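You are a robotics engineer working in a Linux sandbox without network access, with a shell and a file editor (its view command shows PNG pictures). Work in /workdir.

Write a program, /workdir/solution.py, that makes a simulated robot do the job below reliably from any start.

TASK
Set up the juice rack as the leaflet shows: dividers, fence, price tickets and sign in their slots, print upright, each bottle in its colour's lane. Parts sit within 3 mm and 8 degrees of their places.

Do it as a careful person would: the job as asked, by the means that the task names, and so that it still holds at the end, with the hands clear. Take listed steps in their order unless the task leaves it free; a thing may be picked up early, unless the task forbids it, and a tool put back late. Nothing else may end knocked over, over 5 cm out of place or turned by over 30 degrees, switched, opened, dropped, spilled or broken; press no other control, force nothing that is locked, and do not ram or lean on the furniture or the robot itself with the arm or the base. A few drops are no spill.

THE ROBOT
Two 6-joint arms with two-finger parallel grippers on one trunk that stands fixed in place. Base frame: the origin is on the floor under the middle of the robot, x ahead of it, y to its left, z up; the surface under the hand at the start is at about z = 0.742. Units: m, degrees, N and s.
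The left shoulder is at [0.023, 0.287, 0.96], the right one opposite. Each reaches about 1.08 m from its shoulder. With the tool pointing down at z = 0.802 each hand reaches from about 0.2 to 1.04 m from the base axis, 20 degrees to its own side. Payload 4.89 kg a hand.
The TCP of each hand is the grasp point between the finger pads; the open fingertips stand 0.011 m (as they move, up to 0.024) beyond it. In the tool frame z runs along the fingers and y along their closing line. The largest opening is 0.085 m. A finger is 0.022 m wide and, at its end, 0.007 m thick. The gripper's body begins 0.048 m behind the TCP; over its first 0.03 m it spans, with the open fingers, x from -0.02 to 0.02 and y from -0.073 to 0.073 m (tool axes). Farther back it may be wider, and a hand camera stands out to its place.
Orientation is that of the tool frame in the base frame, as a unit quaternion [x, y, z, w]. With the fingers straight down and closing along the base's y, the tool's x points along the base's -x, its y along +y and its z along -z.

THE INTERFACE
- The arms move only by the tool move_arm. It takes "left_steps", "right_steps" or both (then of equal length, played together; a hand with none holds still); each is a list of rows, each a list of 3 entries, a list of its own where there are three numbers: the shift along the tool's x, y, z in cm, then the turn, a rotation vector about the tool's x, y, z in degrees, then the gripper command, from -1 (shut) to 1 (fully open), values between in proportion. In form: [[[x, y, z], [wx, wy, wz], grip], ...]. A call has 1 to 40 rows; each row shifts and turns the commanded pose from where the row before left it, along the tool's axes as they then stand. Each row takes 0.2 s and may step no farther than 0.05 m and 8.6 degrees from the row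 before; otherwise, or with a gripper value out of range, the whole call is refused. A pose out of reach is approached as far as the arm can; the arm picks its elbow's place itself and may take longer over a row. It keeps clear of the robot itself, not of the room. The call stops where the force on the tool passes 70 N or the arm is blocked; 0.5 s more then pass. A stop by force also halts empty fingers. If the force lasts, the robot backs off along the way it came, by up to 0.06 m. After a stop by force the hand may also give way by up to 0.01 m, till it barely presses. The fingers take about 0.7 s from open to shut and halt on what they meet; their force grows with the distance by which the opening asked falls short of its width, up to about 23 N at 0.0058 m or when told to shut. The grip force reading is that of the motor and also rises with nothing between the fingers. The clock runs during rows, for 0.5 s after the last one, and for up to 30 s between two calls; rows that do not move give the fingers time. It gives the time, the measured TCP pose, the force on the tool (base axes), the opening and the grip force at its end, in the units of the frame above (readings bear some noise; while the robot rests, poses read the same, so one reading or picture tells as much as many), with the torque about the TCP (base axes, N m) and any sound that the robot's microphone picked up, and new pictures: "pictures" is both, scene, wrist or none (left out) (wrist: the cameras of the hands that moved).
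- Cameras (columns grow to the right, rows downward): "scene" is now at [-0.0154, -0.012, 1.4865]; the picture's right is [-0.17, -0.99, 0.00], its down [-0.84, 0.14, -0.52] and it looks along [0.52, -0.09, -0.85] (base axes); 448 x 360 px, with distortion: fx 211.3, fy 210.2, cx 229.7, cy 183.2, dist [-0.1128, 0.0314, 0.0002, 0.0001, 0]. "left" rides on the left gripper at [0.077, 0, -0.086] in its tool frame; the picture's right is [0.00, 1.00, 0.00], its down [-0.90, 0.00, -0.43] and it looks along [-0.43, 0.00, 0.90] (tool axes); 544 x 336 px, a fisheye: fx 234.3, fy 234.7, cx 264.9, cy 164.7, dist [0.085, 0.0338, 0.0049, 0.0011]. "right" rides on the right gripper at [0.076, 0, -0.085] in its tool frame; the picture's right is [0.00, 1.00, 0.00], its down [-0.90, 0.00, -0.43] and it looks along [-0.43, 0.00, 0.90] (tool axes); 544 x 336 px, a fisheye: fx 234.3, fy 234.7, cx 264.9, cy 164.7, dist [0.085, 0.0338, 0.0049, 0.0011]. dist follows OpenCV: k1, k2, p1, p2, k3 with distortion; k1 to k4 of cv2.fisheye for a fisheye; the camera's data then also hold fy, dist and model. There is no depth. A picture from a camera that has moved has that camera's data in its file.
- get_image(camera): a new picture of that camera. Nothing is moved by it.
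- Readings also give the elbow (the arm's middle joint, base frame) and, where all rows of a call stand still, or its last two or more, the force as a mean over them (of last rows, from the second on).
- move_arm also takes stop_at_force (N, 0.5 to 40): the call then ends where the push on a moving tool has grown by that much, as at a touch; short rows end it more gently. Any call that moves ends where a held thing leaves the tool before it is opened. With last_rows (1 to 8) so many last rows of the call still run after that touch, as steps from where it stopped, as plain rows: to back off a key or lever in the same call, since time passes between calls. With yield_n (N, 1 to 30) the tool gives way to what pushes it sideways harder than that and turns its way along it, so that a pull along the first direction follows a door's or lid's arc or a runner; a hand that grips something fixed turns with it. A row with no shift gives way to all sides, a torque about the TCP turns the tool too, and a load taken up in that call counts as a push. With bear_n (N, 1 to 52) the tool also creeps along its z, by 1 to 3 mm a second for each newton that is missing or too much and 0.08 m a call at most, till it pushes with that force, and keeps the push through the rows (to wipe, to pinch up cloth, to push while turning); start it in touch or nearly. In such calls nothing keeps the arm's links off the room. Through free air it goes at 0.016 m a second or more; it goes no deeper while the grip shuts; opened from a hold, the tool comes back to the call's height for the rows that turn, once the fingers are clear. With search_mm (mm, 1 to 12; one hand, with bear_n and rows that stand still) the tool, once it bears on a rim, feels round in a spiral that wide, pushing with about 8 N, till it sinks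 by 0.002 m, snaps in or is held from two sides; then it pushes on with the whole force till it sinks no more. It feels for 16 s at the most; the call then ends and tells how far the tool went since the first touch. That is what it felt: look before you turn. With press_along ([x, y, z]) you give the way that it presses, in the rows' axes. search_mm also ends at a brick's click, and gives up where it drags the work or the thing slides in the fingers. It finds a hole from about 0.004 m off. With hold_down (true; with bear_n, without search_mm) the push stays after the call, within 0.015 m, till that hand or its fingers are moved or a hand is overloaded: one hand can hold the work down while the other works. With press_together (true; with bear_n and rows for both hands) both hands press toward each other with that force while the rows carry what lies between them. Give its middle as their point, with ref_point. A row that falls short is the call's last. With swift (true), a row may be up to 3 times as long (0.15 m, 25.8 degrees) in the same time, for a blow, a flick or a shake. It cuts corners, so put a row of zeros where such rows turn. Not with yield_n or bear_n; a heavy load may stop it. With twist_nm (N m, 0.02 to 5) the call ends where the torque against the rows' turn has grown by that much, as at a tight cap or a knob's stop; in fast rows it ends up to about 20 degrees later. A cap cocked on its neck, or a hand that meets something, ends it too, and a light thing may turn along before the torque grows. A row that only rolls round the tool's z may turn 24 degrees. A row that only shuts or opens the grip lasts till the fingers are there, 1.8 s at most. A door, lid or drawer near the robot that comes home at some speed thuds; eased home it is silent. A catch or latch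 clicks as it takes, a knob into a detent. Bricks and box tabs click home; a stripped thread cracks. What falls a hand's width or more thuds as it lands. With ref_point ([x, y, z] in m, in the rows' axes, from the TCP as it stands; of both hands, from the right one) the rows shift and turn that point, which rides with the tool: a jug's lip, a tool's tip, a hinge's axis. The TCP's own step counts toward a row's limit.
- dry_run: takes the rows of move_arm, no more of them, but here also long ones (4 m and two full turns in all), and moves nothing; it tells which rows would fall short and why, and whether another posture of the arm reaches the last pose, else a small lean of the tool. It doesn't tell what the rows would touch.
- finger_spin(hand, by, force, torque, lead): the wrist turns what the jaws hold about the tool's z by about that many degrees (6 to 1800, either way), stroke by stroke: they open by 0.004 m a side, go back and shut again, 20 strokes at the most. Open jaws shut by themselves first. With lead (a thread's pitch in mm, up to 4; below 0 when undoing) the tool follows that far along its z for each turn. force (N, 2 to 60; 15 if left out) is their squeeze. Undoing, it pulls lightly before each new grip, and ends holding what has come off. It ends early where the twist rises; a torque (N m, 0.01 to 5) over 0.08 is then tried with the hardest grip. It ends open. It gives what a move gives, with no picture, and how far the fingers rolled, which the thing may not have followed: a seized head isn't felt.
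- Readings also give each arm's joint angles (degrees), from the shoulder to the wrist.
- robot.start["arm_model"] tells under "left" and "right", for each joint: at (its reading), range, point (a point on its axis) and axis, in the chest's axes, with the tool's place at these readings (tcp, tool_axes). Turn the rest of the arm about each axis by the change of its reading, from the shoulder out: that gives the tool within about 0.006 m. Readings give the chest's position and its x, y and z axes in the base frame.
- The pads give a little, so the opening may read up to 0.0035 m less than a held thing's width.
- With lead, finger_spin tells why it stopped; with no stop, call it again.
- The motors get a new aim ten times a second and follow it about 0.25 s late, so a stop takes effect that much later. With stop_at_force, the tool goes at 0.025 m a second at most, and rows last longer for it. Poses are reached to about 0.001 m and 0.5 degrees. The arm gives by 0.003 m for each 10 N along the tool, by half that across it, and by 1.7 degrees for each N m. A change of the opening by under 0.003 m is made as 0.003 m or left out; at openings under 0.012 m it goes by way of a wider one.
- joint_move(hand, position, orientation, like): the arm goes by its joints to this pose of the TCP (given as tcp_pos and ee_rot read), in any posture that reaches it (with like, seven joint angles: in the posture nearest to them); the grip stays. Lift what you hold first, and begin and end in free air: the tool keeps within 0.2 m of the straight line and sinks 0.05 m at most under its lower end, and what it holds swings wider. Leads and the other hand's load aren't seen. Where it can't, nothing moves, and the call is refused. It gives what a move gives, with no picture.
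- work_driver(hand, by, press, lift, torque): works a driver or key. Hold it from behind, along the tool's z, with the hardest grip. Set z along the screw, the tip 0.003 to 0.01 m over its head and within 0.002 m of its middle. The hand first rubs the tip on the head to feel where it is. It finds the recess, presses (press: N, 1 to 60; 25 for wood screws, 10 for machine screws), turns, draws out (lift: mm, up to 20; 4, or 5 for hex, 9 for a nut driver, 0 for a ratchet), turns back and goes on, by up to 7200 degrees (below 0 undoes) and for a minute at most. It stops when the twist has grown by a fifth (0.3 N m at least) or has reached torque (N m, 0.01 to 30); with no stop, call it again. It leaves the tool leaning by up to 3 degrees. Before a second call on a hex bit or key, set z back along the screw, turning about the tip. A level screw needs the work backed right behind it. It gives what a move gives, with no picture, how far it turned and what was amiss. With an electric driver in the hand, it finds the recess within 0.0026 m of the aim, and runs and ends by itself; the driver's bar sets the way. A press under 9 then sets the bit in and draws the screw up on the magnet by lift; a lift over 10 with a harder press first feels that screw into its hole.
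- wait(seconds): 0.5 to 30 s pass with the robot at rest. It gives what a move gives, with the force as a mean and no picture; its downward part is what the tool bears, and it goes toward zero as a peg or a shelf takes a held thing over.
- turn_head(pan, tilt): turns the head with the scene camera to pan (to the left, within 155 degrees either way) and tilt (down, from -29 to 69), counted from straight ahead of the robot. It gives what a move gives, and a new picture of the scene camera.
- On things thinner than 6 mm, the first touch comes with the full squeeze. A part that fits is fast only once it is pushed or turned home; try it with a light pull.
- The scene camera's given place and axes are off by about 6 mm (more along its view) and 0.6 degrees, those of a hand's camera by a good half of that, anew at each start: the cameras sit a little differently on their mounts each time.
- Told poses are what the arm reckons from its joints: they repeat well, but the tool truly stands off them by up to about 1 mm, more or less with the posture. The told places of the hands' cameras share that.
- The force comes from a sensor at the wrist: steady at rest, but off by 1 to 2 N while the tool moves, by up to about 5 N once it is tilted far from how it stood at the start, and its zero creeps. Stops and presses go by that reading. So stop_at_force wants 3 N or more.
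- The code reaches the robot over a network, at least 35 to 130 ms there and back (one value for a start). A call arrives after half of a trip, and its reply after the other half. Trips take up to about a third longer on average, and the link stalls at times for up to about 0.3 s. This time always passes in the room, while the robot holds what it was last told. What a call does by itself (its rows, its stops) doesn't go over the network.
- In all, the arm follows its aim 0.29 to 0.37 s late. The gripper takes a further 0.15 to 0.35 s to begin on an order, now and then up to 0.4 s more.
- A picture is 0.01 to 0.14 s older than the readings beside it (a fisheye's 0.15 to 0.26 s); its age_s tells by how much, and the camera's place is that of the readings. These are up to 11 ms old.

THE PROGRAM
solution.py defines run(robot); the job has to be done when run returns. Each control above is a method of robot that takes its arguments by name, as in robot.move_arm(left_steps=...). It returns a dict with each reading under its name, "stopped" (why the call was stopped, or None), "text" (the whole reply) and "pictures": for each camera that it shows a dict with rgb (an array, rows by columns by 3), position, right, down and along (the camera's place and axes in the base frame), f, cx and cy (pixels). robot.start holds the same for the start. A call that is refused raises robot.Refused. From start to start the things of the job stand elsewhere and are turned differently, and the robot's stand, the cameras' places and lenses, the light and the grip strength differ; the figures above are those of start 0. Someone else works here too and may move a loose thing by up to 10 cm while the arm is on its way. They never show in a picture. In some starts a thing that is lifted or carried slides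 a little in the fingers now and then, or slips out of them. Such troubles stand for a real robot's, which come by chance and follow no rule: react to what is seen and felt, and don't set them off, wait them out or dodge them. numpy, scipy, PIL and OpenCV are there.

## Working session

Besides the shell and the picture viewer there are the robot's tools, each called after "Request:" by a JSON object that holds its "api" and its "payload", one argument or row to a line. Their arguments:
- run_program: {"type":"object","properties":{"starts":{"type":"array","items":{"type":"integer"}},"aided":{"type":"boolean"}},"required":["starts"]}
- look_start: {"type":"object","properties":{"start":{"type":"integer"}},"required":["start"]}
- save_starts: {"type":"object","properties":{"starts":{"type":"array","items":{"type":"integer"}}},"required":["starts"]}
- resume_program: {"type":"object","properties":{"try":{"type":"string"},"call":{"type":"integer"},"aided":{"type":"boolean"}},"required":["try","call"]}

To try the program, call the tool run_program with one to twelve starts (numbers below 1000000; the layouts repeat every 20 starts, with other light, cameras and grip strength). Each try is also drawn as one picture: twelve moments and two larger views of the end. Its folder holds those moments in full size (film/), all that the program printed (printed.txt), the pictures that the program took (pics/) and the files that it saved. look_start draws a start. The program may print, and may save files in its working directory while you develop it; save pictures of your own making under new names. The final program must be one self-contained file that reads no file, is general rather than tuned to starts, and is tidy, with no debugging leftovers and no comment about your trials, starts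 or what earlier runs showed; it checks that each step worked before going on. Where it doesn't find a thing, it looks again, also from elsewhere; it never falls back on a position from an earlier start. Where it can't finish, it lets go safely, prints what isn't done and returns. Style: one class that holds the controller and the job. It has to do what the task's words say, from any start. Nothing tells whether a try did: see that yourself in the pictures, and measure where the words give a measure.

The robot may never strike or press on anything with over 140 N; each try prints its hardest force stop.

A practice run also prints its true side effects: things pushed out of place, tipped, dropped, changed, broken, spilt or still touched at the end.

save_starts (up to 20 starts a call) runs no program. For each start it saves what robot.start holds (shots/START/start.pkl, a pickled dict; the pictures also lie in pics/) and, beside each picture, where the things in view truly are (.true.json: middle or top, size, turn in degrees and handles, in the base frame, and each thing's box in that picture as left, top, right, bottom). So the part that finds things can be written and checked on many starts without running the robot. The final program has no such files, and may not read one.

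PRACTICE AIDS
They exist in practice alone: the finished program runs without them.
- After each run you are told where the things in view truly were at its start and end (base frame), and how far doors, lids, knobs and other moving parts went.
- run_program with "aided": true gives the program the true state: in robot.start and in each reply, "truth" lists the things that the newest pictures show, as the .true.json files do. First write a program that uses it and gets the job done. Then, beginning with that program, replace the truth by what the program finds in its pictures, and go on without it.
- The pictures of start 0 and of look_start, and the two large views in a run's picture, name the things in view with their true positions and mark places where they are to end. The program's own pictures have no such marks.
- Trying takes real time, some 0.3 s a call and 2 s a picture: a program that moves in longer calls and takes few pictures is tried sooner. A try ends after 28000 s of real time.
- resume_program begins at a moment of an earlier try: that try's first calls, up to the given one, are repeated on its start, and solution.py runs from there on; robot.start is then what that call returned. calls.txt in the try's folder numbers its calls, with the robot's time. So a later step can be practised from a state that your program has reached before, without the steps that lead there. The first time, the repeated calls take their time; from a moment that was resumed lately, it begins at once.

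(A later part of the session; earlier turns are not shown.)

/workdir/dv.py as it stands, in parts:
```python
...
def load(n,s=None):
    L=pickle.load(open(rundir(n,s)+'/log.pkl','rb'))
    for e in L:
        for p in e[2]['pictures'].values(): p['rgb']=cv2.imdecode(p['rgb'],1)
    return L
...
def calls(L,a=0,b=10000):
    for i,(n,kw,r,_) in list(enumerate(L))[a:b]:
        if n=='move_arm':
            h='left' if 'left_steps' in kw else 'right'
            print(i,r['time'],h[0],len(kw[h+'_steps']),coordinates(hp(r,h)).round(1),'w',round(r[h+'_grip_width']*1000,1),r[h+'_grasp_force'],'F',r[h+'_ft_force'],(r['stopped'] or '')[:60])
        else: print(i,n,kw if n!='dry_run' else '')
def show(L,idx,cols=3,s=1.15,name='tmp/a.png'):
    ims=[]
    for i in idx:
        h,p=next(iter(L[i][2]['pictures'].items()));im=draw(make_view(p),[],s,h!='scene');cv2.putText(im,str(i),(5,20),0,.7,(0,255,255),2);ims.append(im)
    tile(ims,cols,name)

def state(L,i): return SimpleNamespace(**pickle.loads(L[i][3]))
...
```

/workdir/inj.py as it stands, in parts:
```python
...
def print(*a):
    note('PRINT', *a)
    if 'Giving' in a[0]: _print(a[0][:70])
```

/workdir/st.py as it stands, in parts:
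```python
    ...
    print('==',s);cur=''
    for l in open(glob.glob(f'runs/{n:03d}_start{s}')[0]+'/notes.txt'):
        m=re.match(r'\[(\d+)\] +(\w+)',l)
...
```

```bash
cd /workdir && grep -H calib runs/01[367]*/notes.txt runs/022*/notes.txt | sed 's#runs/##; s#/notes.txt##; s/  */ /g' | cut -c1-150 | sort -t' ' -k3,3 -s | awk '{print}' | head -90
```

```text
013_start10:[9] calib left [0.81, 0.64, 0.5, 0.23] [ 1.98 2.13 6.53 -0.09 0.01 -0.42] [651.24 -15.21 742.05 170.91 0. 0. ] 0.41
013_start11:[9] calib left [0.46, 0.6, 0.6, 0.65] [ 1.29 0.98 8.59 -0.18 -0.29 0.23] [ 509.52 -0.83 742.11 -173.69 0. 0. ] 0.42
013_start12:[9] calib left [0.85, 0.76, 0.73, 0.76] [-0.35 1.15 -3.42 -0.14 0.06 -0.07] [584.4 -76.33 742.06 21.55 0. 0. ] 0.74
013_start13:[9] calib left [0.95, 0.9, 0.83, 0.8] [-1.09 1.07 2.25 -0.26 -0.17 -0.04] [ 464.05 -52.24 742.14 -172.42 0. 0. ] 0.78
013_start14:[9] calib left [0.82, 0.88, 0.92, 0.91] [-2.02 2.36 -0.99 -0.58 0.19 -0.2 ] [493.42 -40.53 742.04 -11.04 0. 0. ] 0.84
013_start15:[11] calib left [0.71, 0.81, 0.84, 0.85] [-0.54 -0.54 3.96 -0.17 0.03 0.16] [358.12 -19.38 742. -14.96 0. 0. ] 0.73
013_start16:[9] calib left [0.7, 0.81, 0.73, 0.78] [4.66 0.52 1.34 0.02 0.48 0.04] [508.5 -80.18 742.09 26.13 0. 0. ] 0.76
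013_start17:[9] calib left [0.85, 0.85, 0.81, 0.69] [ 2.79 0. 2.27 0.19 -0.03 -0.11] [578.24 -77.85 742. 146.26 0. 0. ] 0.68
013_start5:[9] calib left [0.89, 0.89, 0.91, 0.92] [-0.99 -3.18 -2.31 -0.21 -0.06 -0.17] [440.55 -31.8 742. -13.73 0. 0. ] 0.87
013_start6:[11] calib left [0.73, 0.82, 0.93, 0.86] [-2.15 1.39 5.05 -0. -0.01 -0.06] [ 490.59 -109.09 742.13 -1.42 0. 0. ] 0.71
013_start8:[9] calib left [0.85, 0.75, 0.87, 0.61] [-0.48 0.17 3.04 0.09 0.05 -0.04] [371.4 68.18 742.05 99. 0. 0. ] 0.51
013_start9:[9] calib left [0.85, 0.89, 0.79, 0.87] [ 0.37 2.48 -2.05 0.02 0.09 -0.22] [ 450.13 -116.16 742.01 -86.77 0. 0. ] 0.81
016_start1:[11] calib left [0.91, 0.93, 0.88, 0.95] [ 0.21 -0.37 0.58 0.15 0.02 0.04] [384.21 -31.3 742.08 -22. 0. 0. ] 0.84
016_start18:[11] calib left [0.85, 0.85, 0.81, 0.8] [-1.83 3.19 -5.83 -0.02 -0.12 0.09] [395.09 23.66 741.92 161.28 0. 0. ] 0.79
016_start19:[11] calib left [0.76, 0.78, 0.47, 0.3] [ 0.09 -1.35 10.41 0.34 0.06 0.14] [549.64 -85.27 742.12 154.86 0. 0. ] 0.72
016_start2:[11] calib left [0.92, 0.8, 0.84, 0.8] [-0.68 -0.65 -2.01 -0.18 -0.04 0.08] [538.88 -24.3 742.05 100.25 0. 0. ] 0.77
016_start3:[11] calib left [0.9, 0.86, 0.72, 0.64] [-3.33 -0.06 -2.44 0.35 0.03 -0.2 ] [451.09 -87.38 742.05 75.24 0. 0. ] 0.71
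016_start7:[11] calib left [0.86, 0.87, 0.72, 0.83] [-5.25 -1.93 1.62 0.06 0.03 -0.03] [493.82 -1.67 742.15 -88.43 0. 0. ] 0.75
017_start21:[13] calib left [0.89, 0.82, 0.87, 0.83] [-3.12 0.04 -0.42 -0.11 -0.11 -0.12] [384.41 -30.43 741.92 -21.98 0. 0. ] 0.82
017_start22:[11] calib left [0.64, 0.7, 0.48, 0.71] [-0.7 0.68 5.94 -0.08 -0.06 -0.33] [539.03 -24.76 742.04 100.32 0. 0. ] 0.65
017_start30:[11] calib left [0.92, 0.77, 0.65, 0.69] [ 3.96 -2.94 6.29 -0.02 -0.47 -0.04] [651.22 -16.28 742.04 170.54 0. 0. ] 0.64
017_start32:[11] calib left [0.84, 0.82, 0.79, 0.68] [ 1.55 -4.65 0.71 -0.01 -0.18 0.01] [584.61 -76.04 741.96 21.4 0. 0. ] 0.67
017_start35:[11] calib left [0.71, 0.17, 0.31, 0.23] [-6.22 4.8 -1.08 3.78 0.06 0.19] [357.77 -11.34 742.01 -17.47 0. 0. ] 0.09
017_start35:[21] calib left [0.78, 0.86, 0.84, 0.9] [-0.61 0.47 -2.25 0.43 0.49 -0.09] [416.41 -17.36 742.07 -14.14 0. 0. ] 0.86
017_start36:[11] calib left [0.82, 0.82, 0.77, 0.81] [ 2.13 -2.1 2.34 0.04 -0.05 -0.24] [507.15 -81.44 742.09 25.97 0. 0. ] 0.76
017_start38:[11] calib left [0.76, 0.82, 0.59, 0.38] [-0.1 -0.12 -2.57 -0.36 -0.21 -0.36] [396.45 24.53 742.02 161.35 0. 0. ] 0.57
017_start39:[11] calib left [0.68, 0.78, 0.73, 0.66] [ 2.08 1.75 1.12 -0.07 0.13 -0.09] [550.31 -84.65 742.07 154.93 0. 0. ] 0.63
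022_start0:[11] calib left [0.79, 0.85, 0.86, 0.86] [ 3.26 -2.89 -2.79 -0.07 0.19 0.07] [496.88 -21.39 742.04 -6.39 0. 0. ] 0.79
022_start11:[11] calib left [0.48, 0.36, 0.59, 0.64] [ 1.24 0.87 8.56 -0.2 -0.28 0.22] [ 509.43 -0.77 742.1 -173.67 0. 0. ] 0.45
022_start14:[11] calib left [0.82, 0.9, 0.92, 0.92] [-2.34 2.18 -1.21 -0.58 0.23 -0.21] [493.27 -40.64 742.08 -11.04 0. 0. ] 0.85
022_start3:[11] calib left [0.93, 0.83, 0.69, 0.67] [-3.61 -0.25 -2.13 0.36 0.05 -0.21] [451.12 -87.38 741.98 75.24 0. 0. ] 0.73
022_start4:[11] calib left [0.82, 0.76, 0.68, 0.47] [-3.31 2.28 8.19 -0.31 -0.19 -0.26] [582.7 0.79 742.05 168.83 0. 0. ] 0.66
022_start5:[11] calib left [0.91, 0.88, 0.91, 0.92] [-0.82 -3.26 -2.3 -0.2 -0.11 -0.2 ] [440.66 -31.86 741.97 -13.75 0. 0. ] 0.9
022_start7:[11] calib left [0.87, 0.9, 0.7, 0.84] [-5.22 -1.92 1.7 0.04 0.03 -0.03] [493.85 -1.66 742.11 -88.4 0. 0. ] 0.77
022_start9:[11] calib left [0.84, 0.92, 0.77, 0.9] [ 0.65 2.51 -1.93 0.01 0.02 -0.2 ] [ 450.07 -116.24 741.92 -86.77 0. 0. ] 0.78
013_start10:[95] calib right [0.76, 0.67, 0.64, 0.58] [0.35 3.25 5.44 0.08 0.11 0.1 ] [650.95 -15.44 741.96 171. 0. 0. ] 0.6
013_start11:[81] calib right [0.57, 0.66, 0.7, 0.64] [ 4.33 1.31 -2.6 -0.02 -0.21 -0.2 ] [ 510.16 -1.04 741.9 -173.63 0. 0. ] 0.53
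013_start13:[79] calib right [0.92, 0.82, 0.8, 0.79] [-4.22 -0.41 -7.32 -0.21 -0.1 -0.22] [ 462.98 -53.28 741.92 -172.56 0. 0. ] 0.77
013_start14:[79] calib right [0.75, 0.76, 0.78, 0.77] [-4.63 0.16 2.81 0.05 0.02 -0.48] [492.73 -39.91 741.91 -10.87 0. 0. ] 0.73
013_start15:[81] calib right [0.75, 0.74, 0.86, 0.88] [ 3.32 1.17 1.7 -0.18 -0.23 0.04] [358.51 -19.05 741.93 -14.96 0. 0. ] 0.74
013_start16:[98] calib right [0.88, 0.64, 0.7, 0.84] [ 2.14 2.87 0.09 -0.2 0.54 -0.11] [507.07 -80.45 741.9 26.3 0. 0. ] 0.74
013_start5:[79] calib right [0.82, 0.78, 0.79, 0.9] [-1.74 -0.1 -1.4 0. -0.08 0.17] [440.65 -31.67 741.97 -13.85 0. 0. ] 0.78
013_start6:[81] calib right [0.76, 0.83, 0.86, 0.87] [-1.23 4.55 5.98 -0.17 0.57 -0.14] [ 489.06 -109.72 741.88 -1.64 0. 0. ] 0.77
013_start8:[95] calib right [0.77, 0.74, 0.82, 0.65] [ 2.56 1.9 -3.26 0.2 0.22 -0.25] [371.24 67.24 741.98 98.87 0. 0. ] 0.64
017_start21:[83] calib right [0.82, 0.78, 0.81, 0.93] [ 2.03 -2.57 -1.1 0.04 0.26 0.06] [384.26 -29.61 741.83 -21.91 0. 0. ] 0.71
017_start22:[81] calib right [0.82, 0.71, 0.73, 0.61] [ 0.65 2.59 -2.05 -0.05 0.23 0.11] [538.62 -24.04 741.98 100.2 0. 0. ] 0.66
017_start30:[81] calib right [0.9, 0.73, 0.65, 0.85] [ 1.87 1.52 -5.42 0.31 0.07 -0.25] [651.62 -15.49 741.97 170.95 0. 0. ] 0.64
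017_start35:[91] calib right [0.75, 0.74, 0.7, 0.84] [ 2.02 1.4 -1.1 0.3 0.04 -0.07] [415.47 -17.5 741.88 -14.1 0. 0. ] 0.64
017_start36:[81] calib right [0.85, 0.77, 0.78, 0.65] [ 0.76 3.61 0.92 0.13 -0.12 -0.41] [507.56 -80.9 741.93 26.03 0. 0. ] 0.68
017_start38:[81] calib right [0.91, 0.75, 0.68, 0.77] [ 1.2 -2.92 -3.16 -0.04 -0.1 -0.06] [396.54 23.8 741.92 161.38 0. 0. ] 0.67
017_start39:[81] calib right [0.67, 0.7, 0.65, 0.69] [ 1.62 0.99 -1.38 -0. 0.41 -0.01] [549.38 -84.92 741.96 155.17 0. 0. ] 0.63
022_start0:[97] calib right [0.66, 0.39, 0.3, 0.28] [-0.02 2.02 -6.96 -0.02 0.36 0.62] [495.59 -21.07 741.94 -6.16 0. 0. ] 0.13
022_start0:[125] calib right [0.51, 0.3, 0.33, 0.23] [-0.19 -3.15 -7.33 -0.03 0.54 -0.37] [495.4 -20.62 741.97 -6.21 0. 0. ] 0.12
022_start0:[179] calib right [0.57, 0.29, 0.31, 0.71] [ 1.61 -1.6 -9.56 0.17 0.08 -0.16] [496.84 -21.6 741.87 -6.41 0. 0. ] 0.61
022_start11:[294] calib right [0.11, 0.67, 0.68, 0.7] [ 4.58 1.6 -2.95 -0.12 -0.25 -0.12] [ 510.2 -0.64 741.93 -173.55 0. 0. ] 0.1
022_start3:[107] calib right [0.85, 0.75, 0.81, 0.84] [-2.2 3.03 7.67 -0.14 -0.01 -0.11] [451.32 -87.7 741.78 75.1 0. 0. ] 0.68
022_start5:[101] calib right [0.8, 0.82, 0.84, 0.88] [-1.62 -0.61 -1.26 -0.04 -0.07 0.07] [440.65 -31.61 741.92 -13.78 0. 0. ] 0.79
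022_start7:[288] calib right [0.68, 0.75, 0.7, 0.81] [ 1.37 -2.8 -2.51 -0.18 0.11 -0.04] [492.95 -1.52 741.91 -88.3 0. 0. ] 0.63
022_start9:[151] calib right [0.94, 0.84, 0.73, 0.79] [ 4.41 -0.3 -4.31 -0.16 0.06 0.08] [ 450.01 -116.13 741.99 -86.66 0. 0. ] 0.79
```

```bash
cd /workdir && python - <<'E'
import glob,re,numpy as np
from collections import defaultdict
S=defaultdict(list);C=defaultdict(list)
for f in glob.glob('runs/01[67]*/notes.txt')+glob.glob('runs/022*/notes.txt'):
    last=''
    for l in open(f):
        m=re.match(r'\[\d+\] +(divider|fence|sign|ticket) \[.*\] ([\d.-]+) ([\d.-]+)',l)
        if m: S[m[1]].append(round(float(m[2])+float(m[3]),2))
        m=re.match(r'\[\d+\] (?:\w+ )?(\w+) seen',l)
        if m: last=m[1]
        m=re.match(r'\[\d+\] +check \[.*?\] ([\d.-]+) ([\d.-]+)',l)
        if m: C[last].append(round(float(m[2])+float(m[1]),2))
for D in (S,C):
    for k,v in D.items(): print(k,len(v),np.histogram(v,[0,.6,.8,.9,1,1.1,1.2,1.3,1.4,1.5,1.6,2])[0])
E
```

```text
divider 142 [52 19  1  1  7  0  1  8  6  8 39]
fence 88 [ 0  9  6  0  0  3  4  8  5 17 36]
sign 122 [ 0  0  0  0  0  0  3 32 59 25  3]
ticket 366 [ 32   6   5   9   4   9  28  41  52  72 108]
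divider 66 [29  8  3  0  0  0  0  0  1  1 24]
fence 31 [18  1  0  0  0  0  0  1  1  1  9]
bottle 60 [ 0  0  0  0  0  0  0  2  3  8 47]
ticket 55 [ 1 15  2  2  1  0  5  1  4  3 21]
sign 12 [5 0 0 0 0 0 1 0 0 1 5]
```

```bash
cd /workdir && python - <<'E'
import glob,re,numpy as np
for f in sorted(glob.glob('runs/01[67]*/notes.txt')+glob.glob('runs/022*/notes.txt')):
    o=[]
    for l in open(f):
        m=re.match(r'\[(\d+)\] +(divider|fence|sign|ticket) \[.*\] ([\d.-]+) ([\d.-]+) (\w+)',l)
        if m and .75<float(m[3])+float(m[4])<1.25: o.append(f'{m[1]}:{m[2][0]}{m[5][0]} {m[3]}+{m[4]}')
        m=re.match(r'\[(\d+)\] +check \[.*?\] ([\d.-]+) ([\d.-]+) \w+ (\w+)',l)
        if m and .8<float(m[2])+float(m[3])<1.3: o.append(f'{m[1]}:C{m[4][0]} {m[2]}+{m[3]}')
    if o: print(f[5:16],', '.join(o))
from dv import *
L=load(22,11);P=[i for i,e in enumerate(L) if e[0]=='get_image'];print(P[:12]);print([p for p in P if 121<p<156])
show(L,P[1:5]+[p for p in P if 121<p<156][1:3]+[p for p in P if 121<p<156][7:10],3,1)
E
```

```text
017_start21 231:Cp 0.73+0.55
017_start22 15:tp 0.72+0.51
017_start30 210:Cy 0.68+0.58, 222:Cy 0.75+0.48, 308:CN 0.77+0.47
017_start39 15:fN 0.75+0.4
022_start11 15:tp 0.69+0.51, 127:fN 0.79+0.05, 161:tp 0.73+0.51, 195:fN 0.71+0.14, 195:tp 0.72+0.51, 229:tp 0.69+0.51, 229:tg 0.7+0.52, 263:fN 0.71+0.09, 263:tp 0.71+0.51, 301:tp 0.7+0.51, 335:fN 0.66+0.14, 335:tp 0.7+0.51, 335:tg 0.63+0.47, 369:fN 0.75+0.14, 369:tg 0.74+0.49, 369:ty 0.67+0.52
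022_start14 31:dN 0.53+0.35, 103:dN 0.54+0.53, 107:CN 0.55+0.27, 119:dN 0.53+0.49, 135:dN 0.53+0.48, 151:dN 0.57+0.43, 169:dN 0.64+0.39, 185:dN 0.61+0.43, 201:dN 0.51+0.48, 217:dN 0.6+0.45
022_start3/ 117:tp 0.68+0.51
022_start4/ 31:tp 0.69+0.51, 35:CN 0.42+0.4, 103:tg 0.78+0.45, 139:fN 0.61+0.55, 139:tp 0.67+0.51, 195:fN 0.65+0.58
022_start5/ 69:fN 0.64+0.47, 254:tp 0.57+0.49, 254:tN 0.54+0.33, 258:CN 0.47+0.45, 268:tp 0.62+0.52, 272:CN 0.55+0.29, 286:tp 0.62+0.54, 304:tp 0.53+0.5, 322:tp 0.53+0.52, 340:tp 0.57+0.53, 358:tp 0.6+0.5, 376:tp 0.6+0.5
022_start7/ 147:fN 0.66+0.23, 410:Cg 0.73+0.54, 544:Cg 0.51+0.49, 556:Cg 0.71+0.58, 591:ty 0.5+0.3, 595:CN 0.49+0.47, 622:CN 0.46+0.38, 645:ty 0.44+0.32, 669:ty 0.5+0.37, 698:ty 0.5+0.34, 725:ty 0.5+0.34, 749:ty 0.51+0.4, 776:ty 0.49+0.44
022_start9/ 306:tg 0.56+0.48, 315:tg 0.51+0.47, 324:tg 0.5+0.44, 333:tg 0.55+0.4, 344:tg 0.51+0.47, 353:tg 0.55+0.43, 362:tg 0.5+0.44, 371:tg 0.52+0.43
[3, 5, 7, 9, 11, 13, 15, 17, 22, 24, 32, 34]
[123, 125, 127, 129, 131, 133, 135, 137, 139, 141, 143, 145, 147, 149, 151, 153, 155]
```

View /workdir/tmp/a.png

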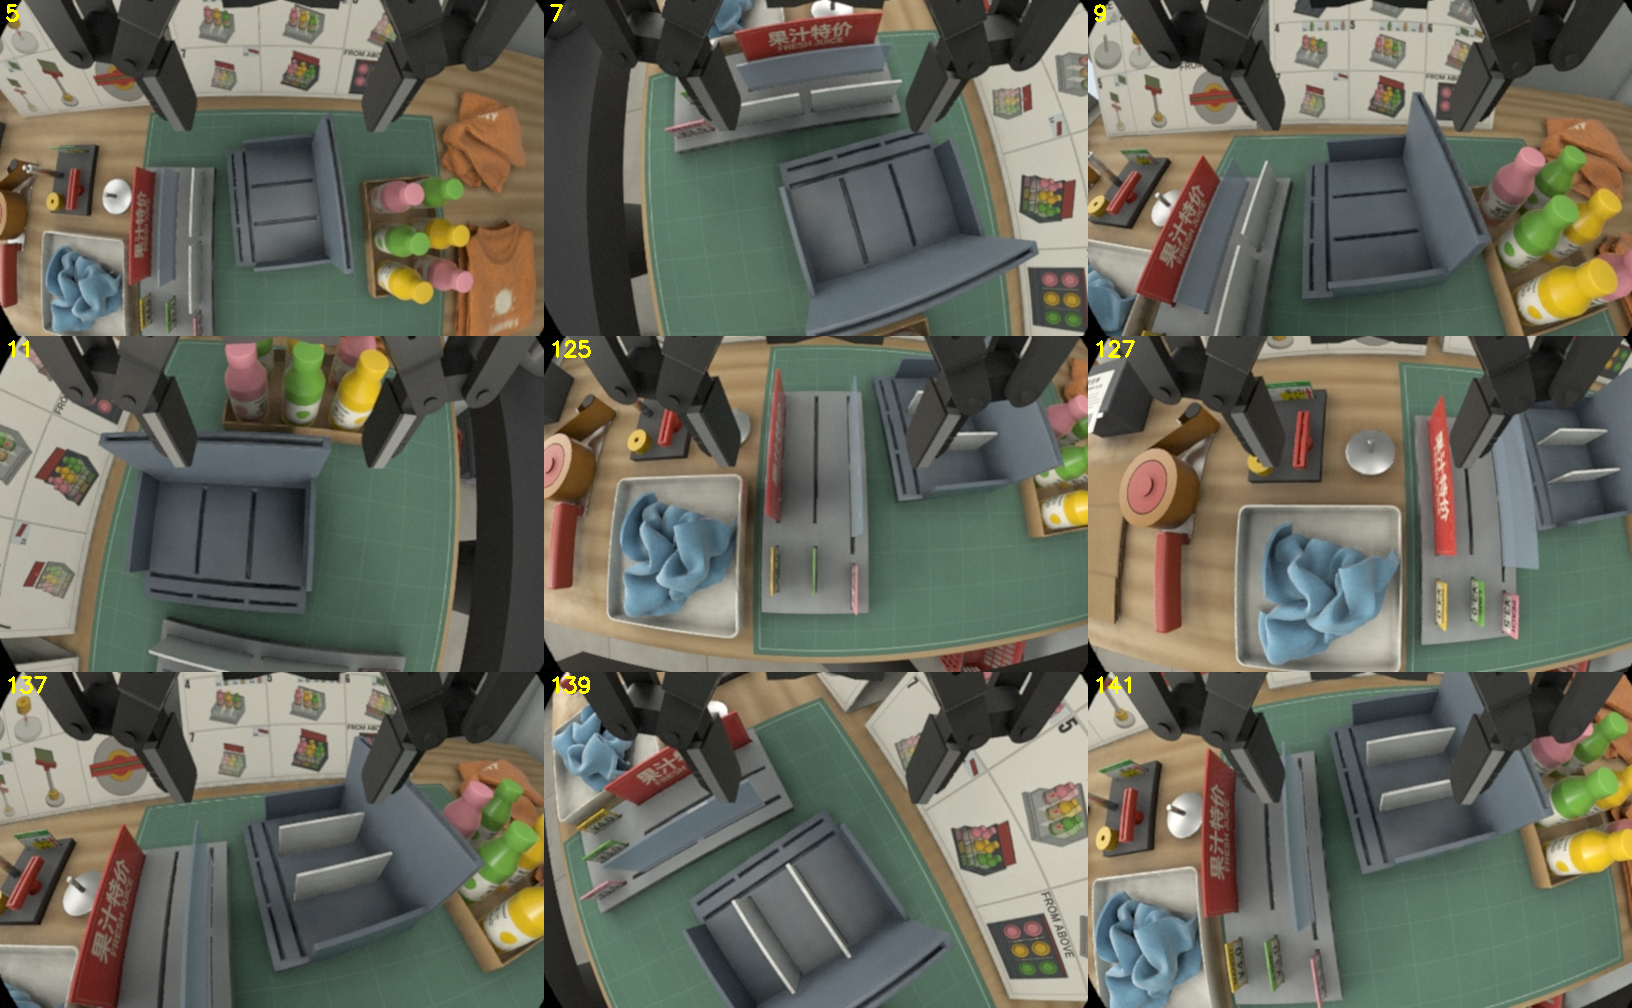

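```bash
cd /workdir && python - <<'E'
from dv import *
L=load(22,9);calls(L,305,310);print(L[309][2]['text'][:1800]);print(state(L,309).mat)
P=pickle.load(open('tmp/layouts.pkl','rb'));print(type(P));
for k,v in (P.items() if isinstance(P,dict) else enumerate(P)): print(k,str(v)[:200])
E
cat ik.py
```

```text
305 673.3 l 7 [439.  201.8 941.6  -0.2  14.9  -0. ] w 85.3 0.1 F [-0.2, -0.1, 0.3] 
306 get_image {'camera': 'left'}
307 679.6 l 16 [ 388.4 -230.1  915.5  -86.8    0.1   -0.1] w 85.3 0.1 F [0.1, 0.3, -0.4] 
308 get_image {'camera': 'left'}
309 681.3 l 8 [ 277.4 -236.3  916.7  -86.8    0.     0. ] w 85.3 0.1 F [-0.4, 0.0, -0.4] 
time: 681.3
left_tcp_pos: [0.2774, -0.2363, 0.9167]
left_ee_rot: [0.687, 0.727, 0.0, 0.0]
left_ft_force: [-0.4, 0.0, -0.4]
left_moment: [-0.01, -0.01, 0.01]
left_grip_width: 0.0853
left_grasp_force: 0.1
left_joint angles: [60.5, 31.5, 0.0, 83.1, 114.6, 90.0, -26.3]
left_elbow: [0.1632, 0.223, 1.3218]
left hand out of reach, approached as far as the arm can: row 5 (row 5: the arm would meet the other arm; short by 0.028 m and 0.0 degrees)
right_tcp_pos: [0.4474, -0.5798, 1.0333]
right_ee_rot: [-0.003, 1.0, 0.001, 0.0]
right_ft_force: [-0.5, -0.6, 0.0]
right_moment: [0.1, -0.02, 0.0]
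right_grip_width: 0.0853
right_grasp_force: 0.2
right_joint angles: [-41.1, -11.0, 0.0, 116.0, 105.0, 90.0, -41.4]
right_elbow: [0.0041, -0.3609, 1.3771]
left joints allow a turn about the tool's z of: [120.0, 0.0]
chest position: [-0.0001, 0.0002, 0.9601]
chest axes: [[1.0, 0.0, 0.0001], [0.0, 1.0, 0.0], [-0.0001, 0.0, 1.0]]
head pan, tilt: [-18.6, 57.9]
[ 425.83 -130.    742.  ]
<class 'dict'>
0 (array([420.83, -34.17, 742.  ]), array([[  0.99,   0.1 ,   0.  , 497.  ],
       [ -0.1 ,   0.99,  -0.  , -22.  ],
       [ -0.  ,   0.  ,   1.  , 742.  ],
       [  0.  ,   0.  ,   0.  ,   1.  ]]), 
1 (array([440., -30., 742.]), array([[  0.93,   0.37,   0.  , 385.  ],
       [ -0.37,   0.93,  -0.  , -30.  ],
       [ -0.  ,   0.  ,   1.  , 742.  ],
       [  0.  ,   0.  ,   0.  ,   1.  ]]), array(
2 (array([409.44, -32.22, 742.  ]), array([[ -0.17,  -0.98,   0.  , 539.  ],
       [  0.98,  -0.17,   0.  , -25.  ],
       [  0.  ,   0.  ,   1.  , 742.  ],
       [  0.  ,   0.  ,   0.  ,   1.  ]]), 
3 (array([536.88, -76.25, 742.  ]), array([[  0.26,  -0.97,   0.  , 452.  ],
       [  0.97,   0.26,   0.  , -87.  ],
       [  0.  ,   0.  ,   1.  , 742.  ],
       [  0.  ,   0.  ,   0.  ,   1.  ]]), 
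4 (array([463.33,  31.67, 742.  ]), array([[ -0.98,  -0.19,   0.  , 583.  ],
       [  0.19,  -0.98,   0.  ,   1.  ],
       [  0.  ,   0.  ,   1.  , 742.  ],
       [  0.  ,   0.  ,   0.  ,   1.  ]]), 
5 (array([466.25, -10.  , 742.  ]), array([[  0.97,   0.24,   0.  , 440.  ],
       [ -0.24,   0.97,  -0.  , -32.  ],
       [ -0.  ,   0.  ,   1.  , 742.  ],
       [  0.  ,   0.  ,   0.  ,   1.  ]]), 
6 (array([530.  , -56.43, 742.  ]), array([[   1.  ,    0.03,    0.  ,  489.  ],
       [  -0.03,    1.  ,   -0.  , -109.  ],
       [  -0.  ,    0.  ,    1.  ,  742.  ],
       [   0.  ,    0.  ,    0.
7 (array([472.5,  37.5, 742. ]), array([[  0.03,   1.  ,   0.  , 493.  ],
       [ -1.  ,   0.03,  -0.  ,  -1.  ],
       [ -0.  ,   0.  ,   1.  , 742.  ],
       [  0.  ,   0.  ,   0.  ,   1.  ]]), arr
8 (array([459.52,  87.74, 742.  ]), array([[ -0.16,  -0.99,   0.  , 371.  ],
       [  0.99,  -0.16,   0.  ,  68.  ],
       [  0.  ,   0.  ,   1.  , 742.  ],
       [  0.  ,   0.  ,   0.  ,   1.  ]]), 
9 (array([ 425.83, -130.  ,  742.  ]), array([[   0.05,    1.  ,    0.  ,  450.  ],
       [  -1.  ,    0.05,   -0.  , -117.  ],
       [  -0.  ,    0.  ,    1.  ,  742.  ],
       [   0.  ,    0.  ,   
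10 (array([633.33, -30.83, 742.  ]), array([[ -0.99,  -0.16,   0.  , 652.  ],
       [  0.16,  -0.99,   0.  , -16.  ],
       [  0.  ,   0.  ,   1.  , 742.  ],
       [  0.  ,   0.  ,   0.  ,   1.  ]]), 
11 (array([420.83, -29.17, 742.  ]), array([[ -0.99,   0.1 ,   0.  , 510.  ],
       [ -0.1 ,  -0.99,  -0.  ,  -1.  ],
       [ -0.  ,   0.  ,   1.  , 742.  ],
       [  0.  ,   0.  ,   0.  ,   1.  ]]), 
12 (array([526.25, -65.  , 742.  ]), array([[  0.93,  -0.37,   0.  , 585.  ],
       [  0.37,   0.93,   0.  , -76.  ],
       [  0.  ,   0.  ,   1.  , 742.  ],
       [  0.  ,   0.  ,   0.  ,   1.  ]]), 
13 (array([430.36, -22.86, 742.  ]), array([[ -0.99,   0.14,   0.  , 464.  ],
       [ -0.14,  -0.99,  -0.  , -53.  ],
       [ -0.  ,   0.  ,   1.  , 742.  ],
       [  0.  ,   0.  ,   0.  ,   1.  ]]), 
14 (array([416.25, -15.  , 742.  ]), array([[  0.98,   0.19,   0.  , 493.  ],
       [ -0.19,   0.98,  -0.  , -40.  ],
       [ -0.  ,   0.  ,   1.  , 742.  ],
       [  0.  ,   0.  ,   0.  ,   1.  ]]), 
15 (array([506.25, -30.42, 742.  ]), array([[  0.97,   0.26,   0.  , 359.  ],
       [ -0.26,   0.97,  -0.  , -20.  ],
       [ -0.  ,   0.  ,   1.  , 742.  ],
       [  0.  ,   0.  ,   0.  ,   1.  ]]), 
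16 (array([488.41, -70.  , 742.  ]), array([[  0.9 ,  -0.44,   0.  , 508.  ],
       [  0.44,   0.9 ,   0.  , -81.  ],
       [  0.  ,   0.  ,   1.  , 742.  ],
       [  0.  ,   0.  ,   0.  ,   1.  ]]), 
17 (array([470., -75., 742.]), array([[ -0.83,  -0.56,   0.  , 578.  ],
       [  0.56,  -0.83,   0.  , -78.  ],
       [  0.  ,   0.  ,   1.  , 742.  ],
       [  0.  ,   0.  ,   0.  ,   1.  ]]), array(
18 (array([547.78,  21.11, 742.  ]), array([[ -0.95,  -0.33,   0.  , 396.  ],
       [  0.33,  -0.95,   0.  ,  23.  ],
       [  0.  ,   0.  ,   1.  , 742.  ],
       [  0.  ,   0.  ,   0.  ,   1.  ]]), 
19 (array([465.  , -72.27, 742.  ]), array([[ -0.91,  -0.42,   0.  , 550.  ],
       [  0.42,  -0.91,   0.  , -86.  ],
       [  0.  ,   0.  ,   1.  , 742.  ],
       [  0.  ,   0.  ,   0.  ,   1.  ]]), 
from dv import *
R0=pickle.load(open(rundir(17,21)+'/log.pkl','rb'))[0][2];M=R0['arm_model']
def fk(h,q,links=False):
    m=M[h];T=np.eye(4);P=[]
    for a,p,ax,qq in zip(m['at'],m['point'],m['axis'],q):
        p=np.array(p)*1000+(0,0,960);S=np.eye(4);S[:3,:3]=Rotation.from_rotvec(np.array(ax)*(qq-a),degrees=True).as_matrix();S[:3,3]=p-S[:3,:3]@p;P.append(carry(T,p));T=T@S
    E=frame(*np.array(m['tcp'])*1000+(0,0,960));E[:3,:3]=np.array(m['tool_axes']).T
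    return np.array(P) if links else T@E@TOOL_TO_HAND
def err(A,B): return np.r_[(B-A)[:3,3],3*Rotation.from_matrix(B[:3,:3]@A[:3,:3].T).as_rotvec(degrees=True)]
def ik(h,goal,q=None):
    q=np.array(M[h]['at'],float) if q is None else q.copy();a=coordinates(fk(h,q));b=coordinates(goal)
    for u in np.linspace(0,1,25):
        G=frame(*a+(b-a)*u)
        for _ in range(2):
            A=fk(h,q);J=np.stack([err(A,fk(h,q+.1*e))/.1 for e in np.eye(7)],1);q+=np.linalg.solve(J.T@J+1e-3*np.eye(7),J.T@err(A,G))
    return q,norm(err(fk(h,q),goal))
if __name__=='__main__':
    for x,y in ((450,0),(550,0),(400,-60),(620,60)):
        for yaw in (0,20):
            O=frame(x,y,1030,yaw,roll=45);print(x,y,yaw,'R',ik('right',O)[0].round())
            for spin in (0,90,-90,-179):
                q,e=ik('left',O@frame(roll=-90)@frame(yaw=spin));print('   ',spin,q.round(),round(e))
```

```bash
cd /workdir && awk -F'[][]' '$2>=60 && $2<=252' runs/022_start7/notes.txt | grep -v 'survey rack\|holder \[\|ticket\|track' | sed 's/  */ /g' | cut -c1-170
```

```text
[60] INJECT fence lift
[60] PRINT fence: [injected lift]
[69] fence [-1.82 -0.06 10.06 0.01 0.02 2.84] 0.49 0.18 None
[69] sign [-0.11 -0.69 -0.01 -0.05 0. -0.44] 0.77 0.68 None
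[73] check [ 2.51 -0. 4.98 -0.05 -3.19 0.34] 0.25 0.08 False None TRUE [-210.9 55.4 5. ] 24 [0.754, 0.815]
[81] seek [495.9 193. 758. ] [495.25 194.57 754.67 177.84 -0.19 24.16] TRUE [ 0.9 -0.7 0.6] 24 [0.754, 0.815]
[81] fence grip 1.52 [ 0. -17.32 65.78 0. 0. 16.16] 15.3
[83] fence seen [ 0.8 0.02 -0. -0.01 0. -0.03] 0.93 0.06 None
[85] width 2.7
[87] STOP stopped in row 4 (left hand): the held thing left the tool; the commanded pose is now the measured one
[87] PRINT fence: the fence left the fingers
[93] fence [-2.91 -0.02 5.01 0.25 3.21 4.24] 0.52 0.2 None
[93] sign [ 1.93 -0.17 3.49 0.14 -2.32 -5.5 ] 0.74 0.69 None
[97] check [-0.17 -0.04 -0.02 -0.08 0.01 4.46] 0.28 0.07 True None TRUE [-221.6 54.6 1. ] 45 [0.755, 0.807]
[105] seek [496.3 220.8 758. ]
[113] seek [445.9 198.29 758. ] [492.55 195.1 759.58 177.24 -1.06 49.12] TRUE [ 0.1 -0.1 -0.1] 45 [0.755, 0.807]
[113] recover 0 1
[113] sign grip -2.07 [ 12. -10.93 71.33 0. 0. 9.5 ] 1.65
[115] sign seen [ 0.53 -0.09 -0. -0.37 0. 0.26] 0.94 0.08 None
[117] width 10.8
[118] PRINT fence: the fingers missed the sign
[125] fence [ 0.12 -0.17 9.98 -0.12 0.01 3.47] 0.56 0.05 None
[125] sign [ 0.48 0.13 -0.01 0.03 0. -5.12] 0.88 0.73 None
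[129] check [-0.11 -0.06 5.5 -0.01 -0.01 -2.38] 0.26 0.1 False None TRUE [-221.7 55.6 -2. ] 47 [0.755, 0.802]
[137] seek [492.55 195.1 758. ] [494.87 193.81 757.49 177.91 0.16 51.61] TRUE [ 0.8 -0.2 0.3] 47 [0.755, 0.802]
[137] recover 0 1
[137] sign grip -0.51 [ 0. -10.5 71.4 0. 0. 9.12] 1.72
[139] sign seen [ 0.67 0.01 -0. -0.1 0. 0.03] 0.91 0.06 None
[140] STOP stopped in row 23 (left hand): the force on the tool changed by as much as was asked; the commanded pose now l
[140] PRINT fence: the hand met something on its way
[147] fence [-2.24 -0.23 9.96 -0.08 -0.01 3.49] 0.66 0.23 None
[147] sign [ 0.57 0.16 -0.01 -0.03 -0. -5.05] 0.87 0.74 None
[151] check [-0.21 -1.32 0.09 0.01 0. -3.63] 0.28 0.1 True None TRUE [-221.7 55.8 -2. ] 47 [0.755, 0.802]
[159] seek [494.87 193.81 758. ] [494.51 194.08 757.31 177.85 -0.01 51.34] TRUE [ 0.5 -0. 0.2] 47 [0.755, 0.802]
[159] recover 0 1
[159] sign grip -0.24 [ 0. -10.41 71.41 0. 0. 9.05] 1.78
[161] sign seen [ 0.39 0.03 0. -0.08 0. -0.03] 0.93 0.06 None
[162] STOP stopped in row 23 (left hand): the force on the tool changed by as much as was asked; the commanded pose now l
[162] PRINT fence: the hand met something on its way
[171] fence [-0.05 -0.28 9.95 -0.02 -0.02 3.06] 0.57 0.09 None
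[171] sign [ 0.51 -1.16 0.1 -0.02 -0. -6.24] 0.86 0.72 None
[175] check [ 0.3 0.34 -0.02 -0.11 -0.01 -1.94] 0.28 0.13 True None TRUE [-221.5 55.7 -2. ] 47 [0.755, 0.802]
[183] seek [494.51 194.08 758. ] [494.49 194.25 757.45 177.93 0.05 50.13] TRUE [ 0.4 -0.7 -0.1] 47 [0.755, 0.802]
[183] recover 0 1
[183] sign grip -0.3 [ 0. -11.77 71.18 0. 0. 10.24] 1.76
[185] sign seen [ 0.43 0.06 0. 0.01 -0. -0.11] 0.97 0.06 None
[186] STOP stopped in row 23 (left hand): the force on the tool changed by as much as was asked; the commanded pose now l
[186] PRINT fence: the hand met something on its way
[193] fence [-2.15 -0.1 10.09 0.03 0.04 2.44] 0.44 0.18 None
[193] sign [ 0.58 0.15 -0.03 0. 0. -5.12] 0.87 0.73 None
[197] check [-1.78 -0.02 4.94 0.2 3.18 0.3 ] 0.43 0.07 False None TRUE [-221.4 56. -2. ] 47 [0.755, 0.802]
[205] seek [494.49 194.25 758. ] [494.47 194.26 757.85 178.01 0.09 48.57] TRUE [ 0.3 -1.9 -0.4] 47 [0.755, 0.802]
[205] recover 0 1
[205] sign grip -8.0 [ 0. -7.07 84.92 0. 0. 5.12] 6.67
[207] sign seen [ 0.54 0.02 -0. -0.08 0. -0.02] 0.88 0.06 None
[209] width 2.7
[211] raised TRUE [0.5 0.3 0. ] 6 [0.746, 0.812]
[215] above None [ 4.59 28.29] [0.6, 0.2, -1.1] TRUE [-3.3 -0.5 34. ] 4 [0.774, 0.856]
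[216] STOP stopped in row 19 (left hand): the force on the tool changed by as much as was asked; the commanded pose now l
[216] floor None [ 3.89 -0.21] [1.0, 0.4, 0.1] TRUE [-2.3 -0.5 6. ] 4 [0.746, 0.828]
[217] STOP stopped in row 9 (left hand): the force on the tool changed by as much as was asked; the commanded pose now li
[217] end True [-0.71 0.59] [-0.2, 0.1, -1.1] TRUE [ 2.7 -0.3 7. ] 4 [0.746, 0.829]
[218] STOP stopped in row 12 (left hand): the force on the tool changed by as much as was asked; the commanded pose now l
[218] down True [ 4.4 -5.81] [0.1, -0.7, -0.3] TRUE [ 0.7 -0.4 0. ] 0 [0.746, 0.816]
[220] PRINT fence: the fence had to be stood up first
[227] fence [-0.8 0.03 -0.03 -0.12 0.01 4.94] 0.8 0.71 None
[227] sign [ 0.67 -0.73 -0.02 -0.08 0. -0.09] 0.78 0.7 None
[231] check [-0.53 0.51 0. 0.12 0. 0.56] 0.4 0.05 True None TRUE [-195.5 53.9 -1. ] 5 [0.746, 0.812]
[231] fence grip 6.0 [ 0. 5.36 68.01 0. 0. -4.94] 20.11
[233] fence seen [ 0.69 -0.05 -0. 0.15 0. -0.11] 0.81 0.14 None
[235] width 2.7
[240] above None [ 3.52 26.49] [1.0, -0.1, -0.3] TRUE [-2.8 0.7 32. ] 3 [0.774, 0.851]
[241] STOP stopped in row 18 (left hand): the force on the tool changed by as much as was asked; the commanded pose now l
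[241] floor None [ 3.34 -0.31] [0.0, 0.0, 0.5] TRUE [-2.8 -0.3 6. ] 4 [0.747, 0.824]
[242] STOP stopped in row 6 (left hand): the force on the tool changed by as much as was asked; the commanded pose now li
[242] end True [ 1.33 -0.21] [0.1, -0.8, -0.3] TRUE [-0.8 -0.4 6. ] 4 [0.747, 0.824]
[243] STOP stopped in row 7 (left hand): the force on the tool changed by as much as was asked; the commanded pose now li
[243] down True [ 3.74 -0.71] [0.8, 0.2, 0.0] TRUE [-1.8 -0.4 5. ] 4 [0.747, 0.824]
[250] check [-3.55 -0.07 5.53 0.09 3.55 -0.31] 0.78 0.61 False None TRUE [-1.8 -0.5 5. ] 4 [0.747, 0.824]
[250] PRINT fence: it is not seen sitting in its place
```

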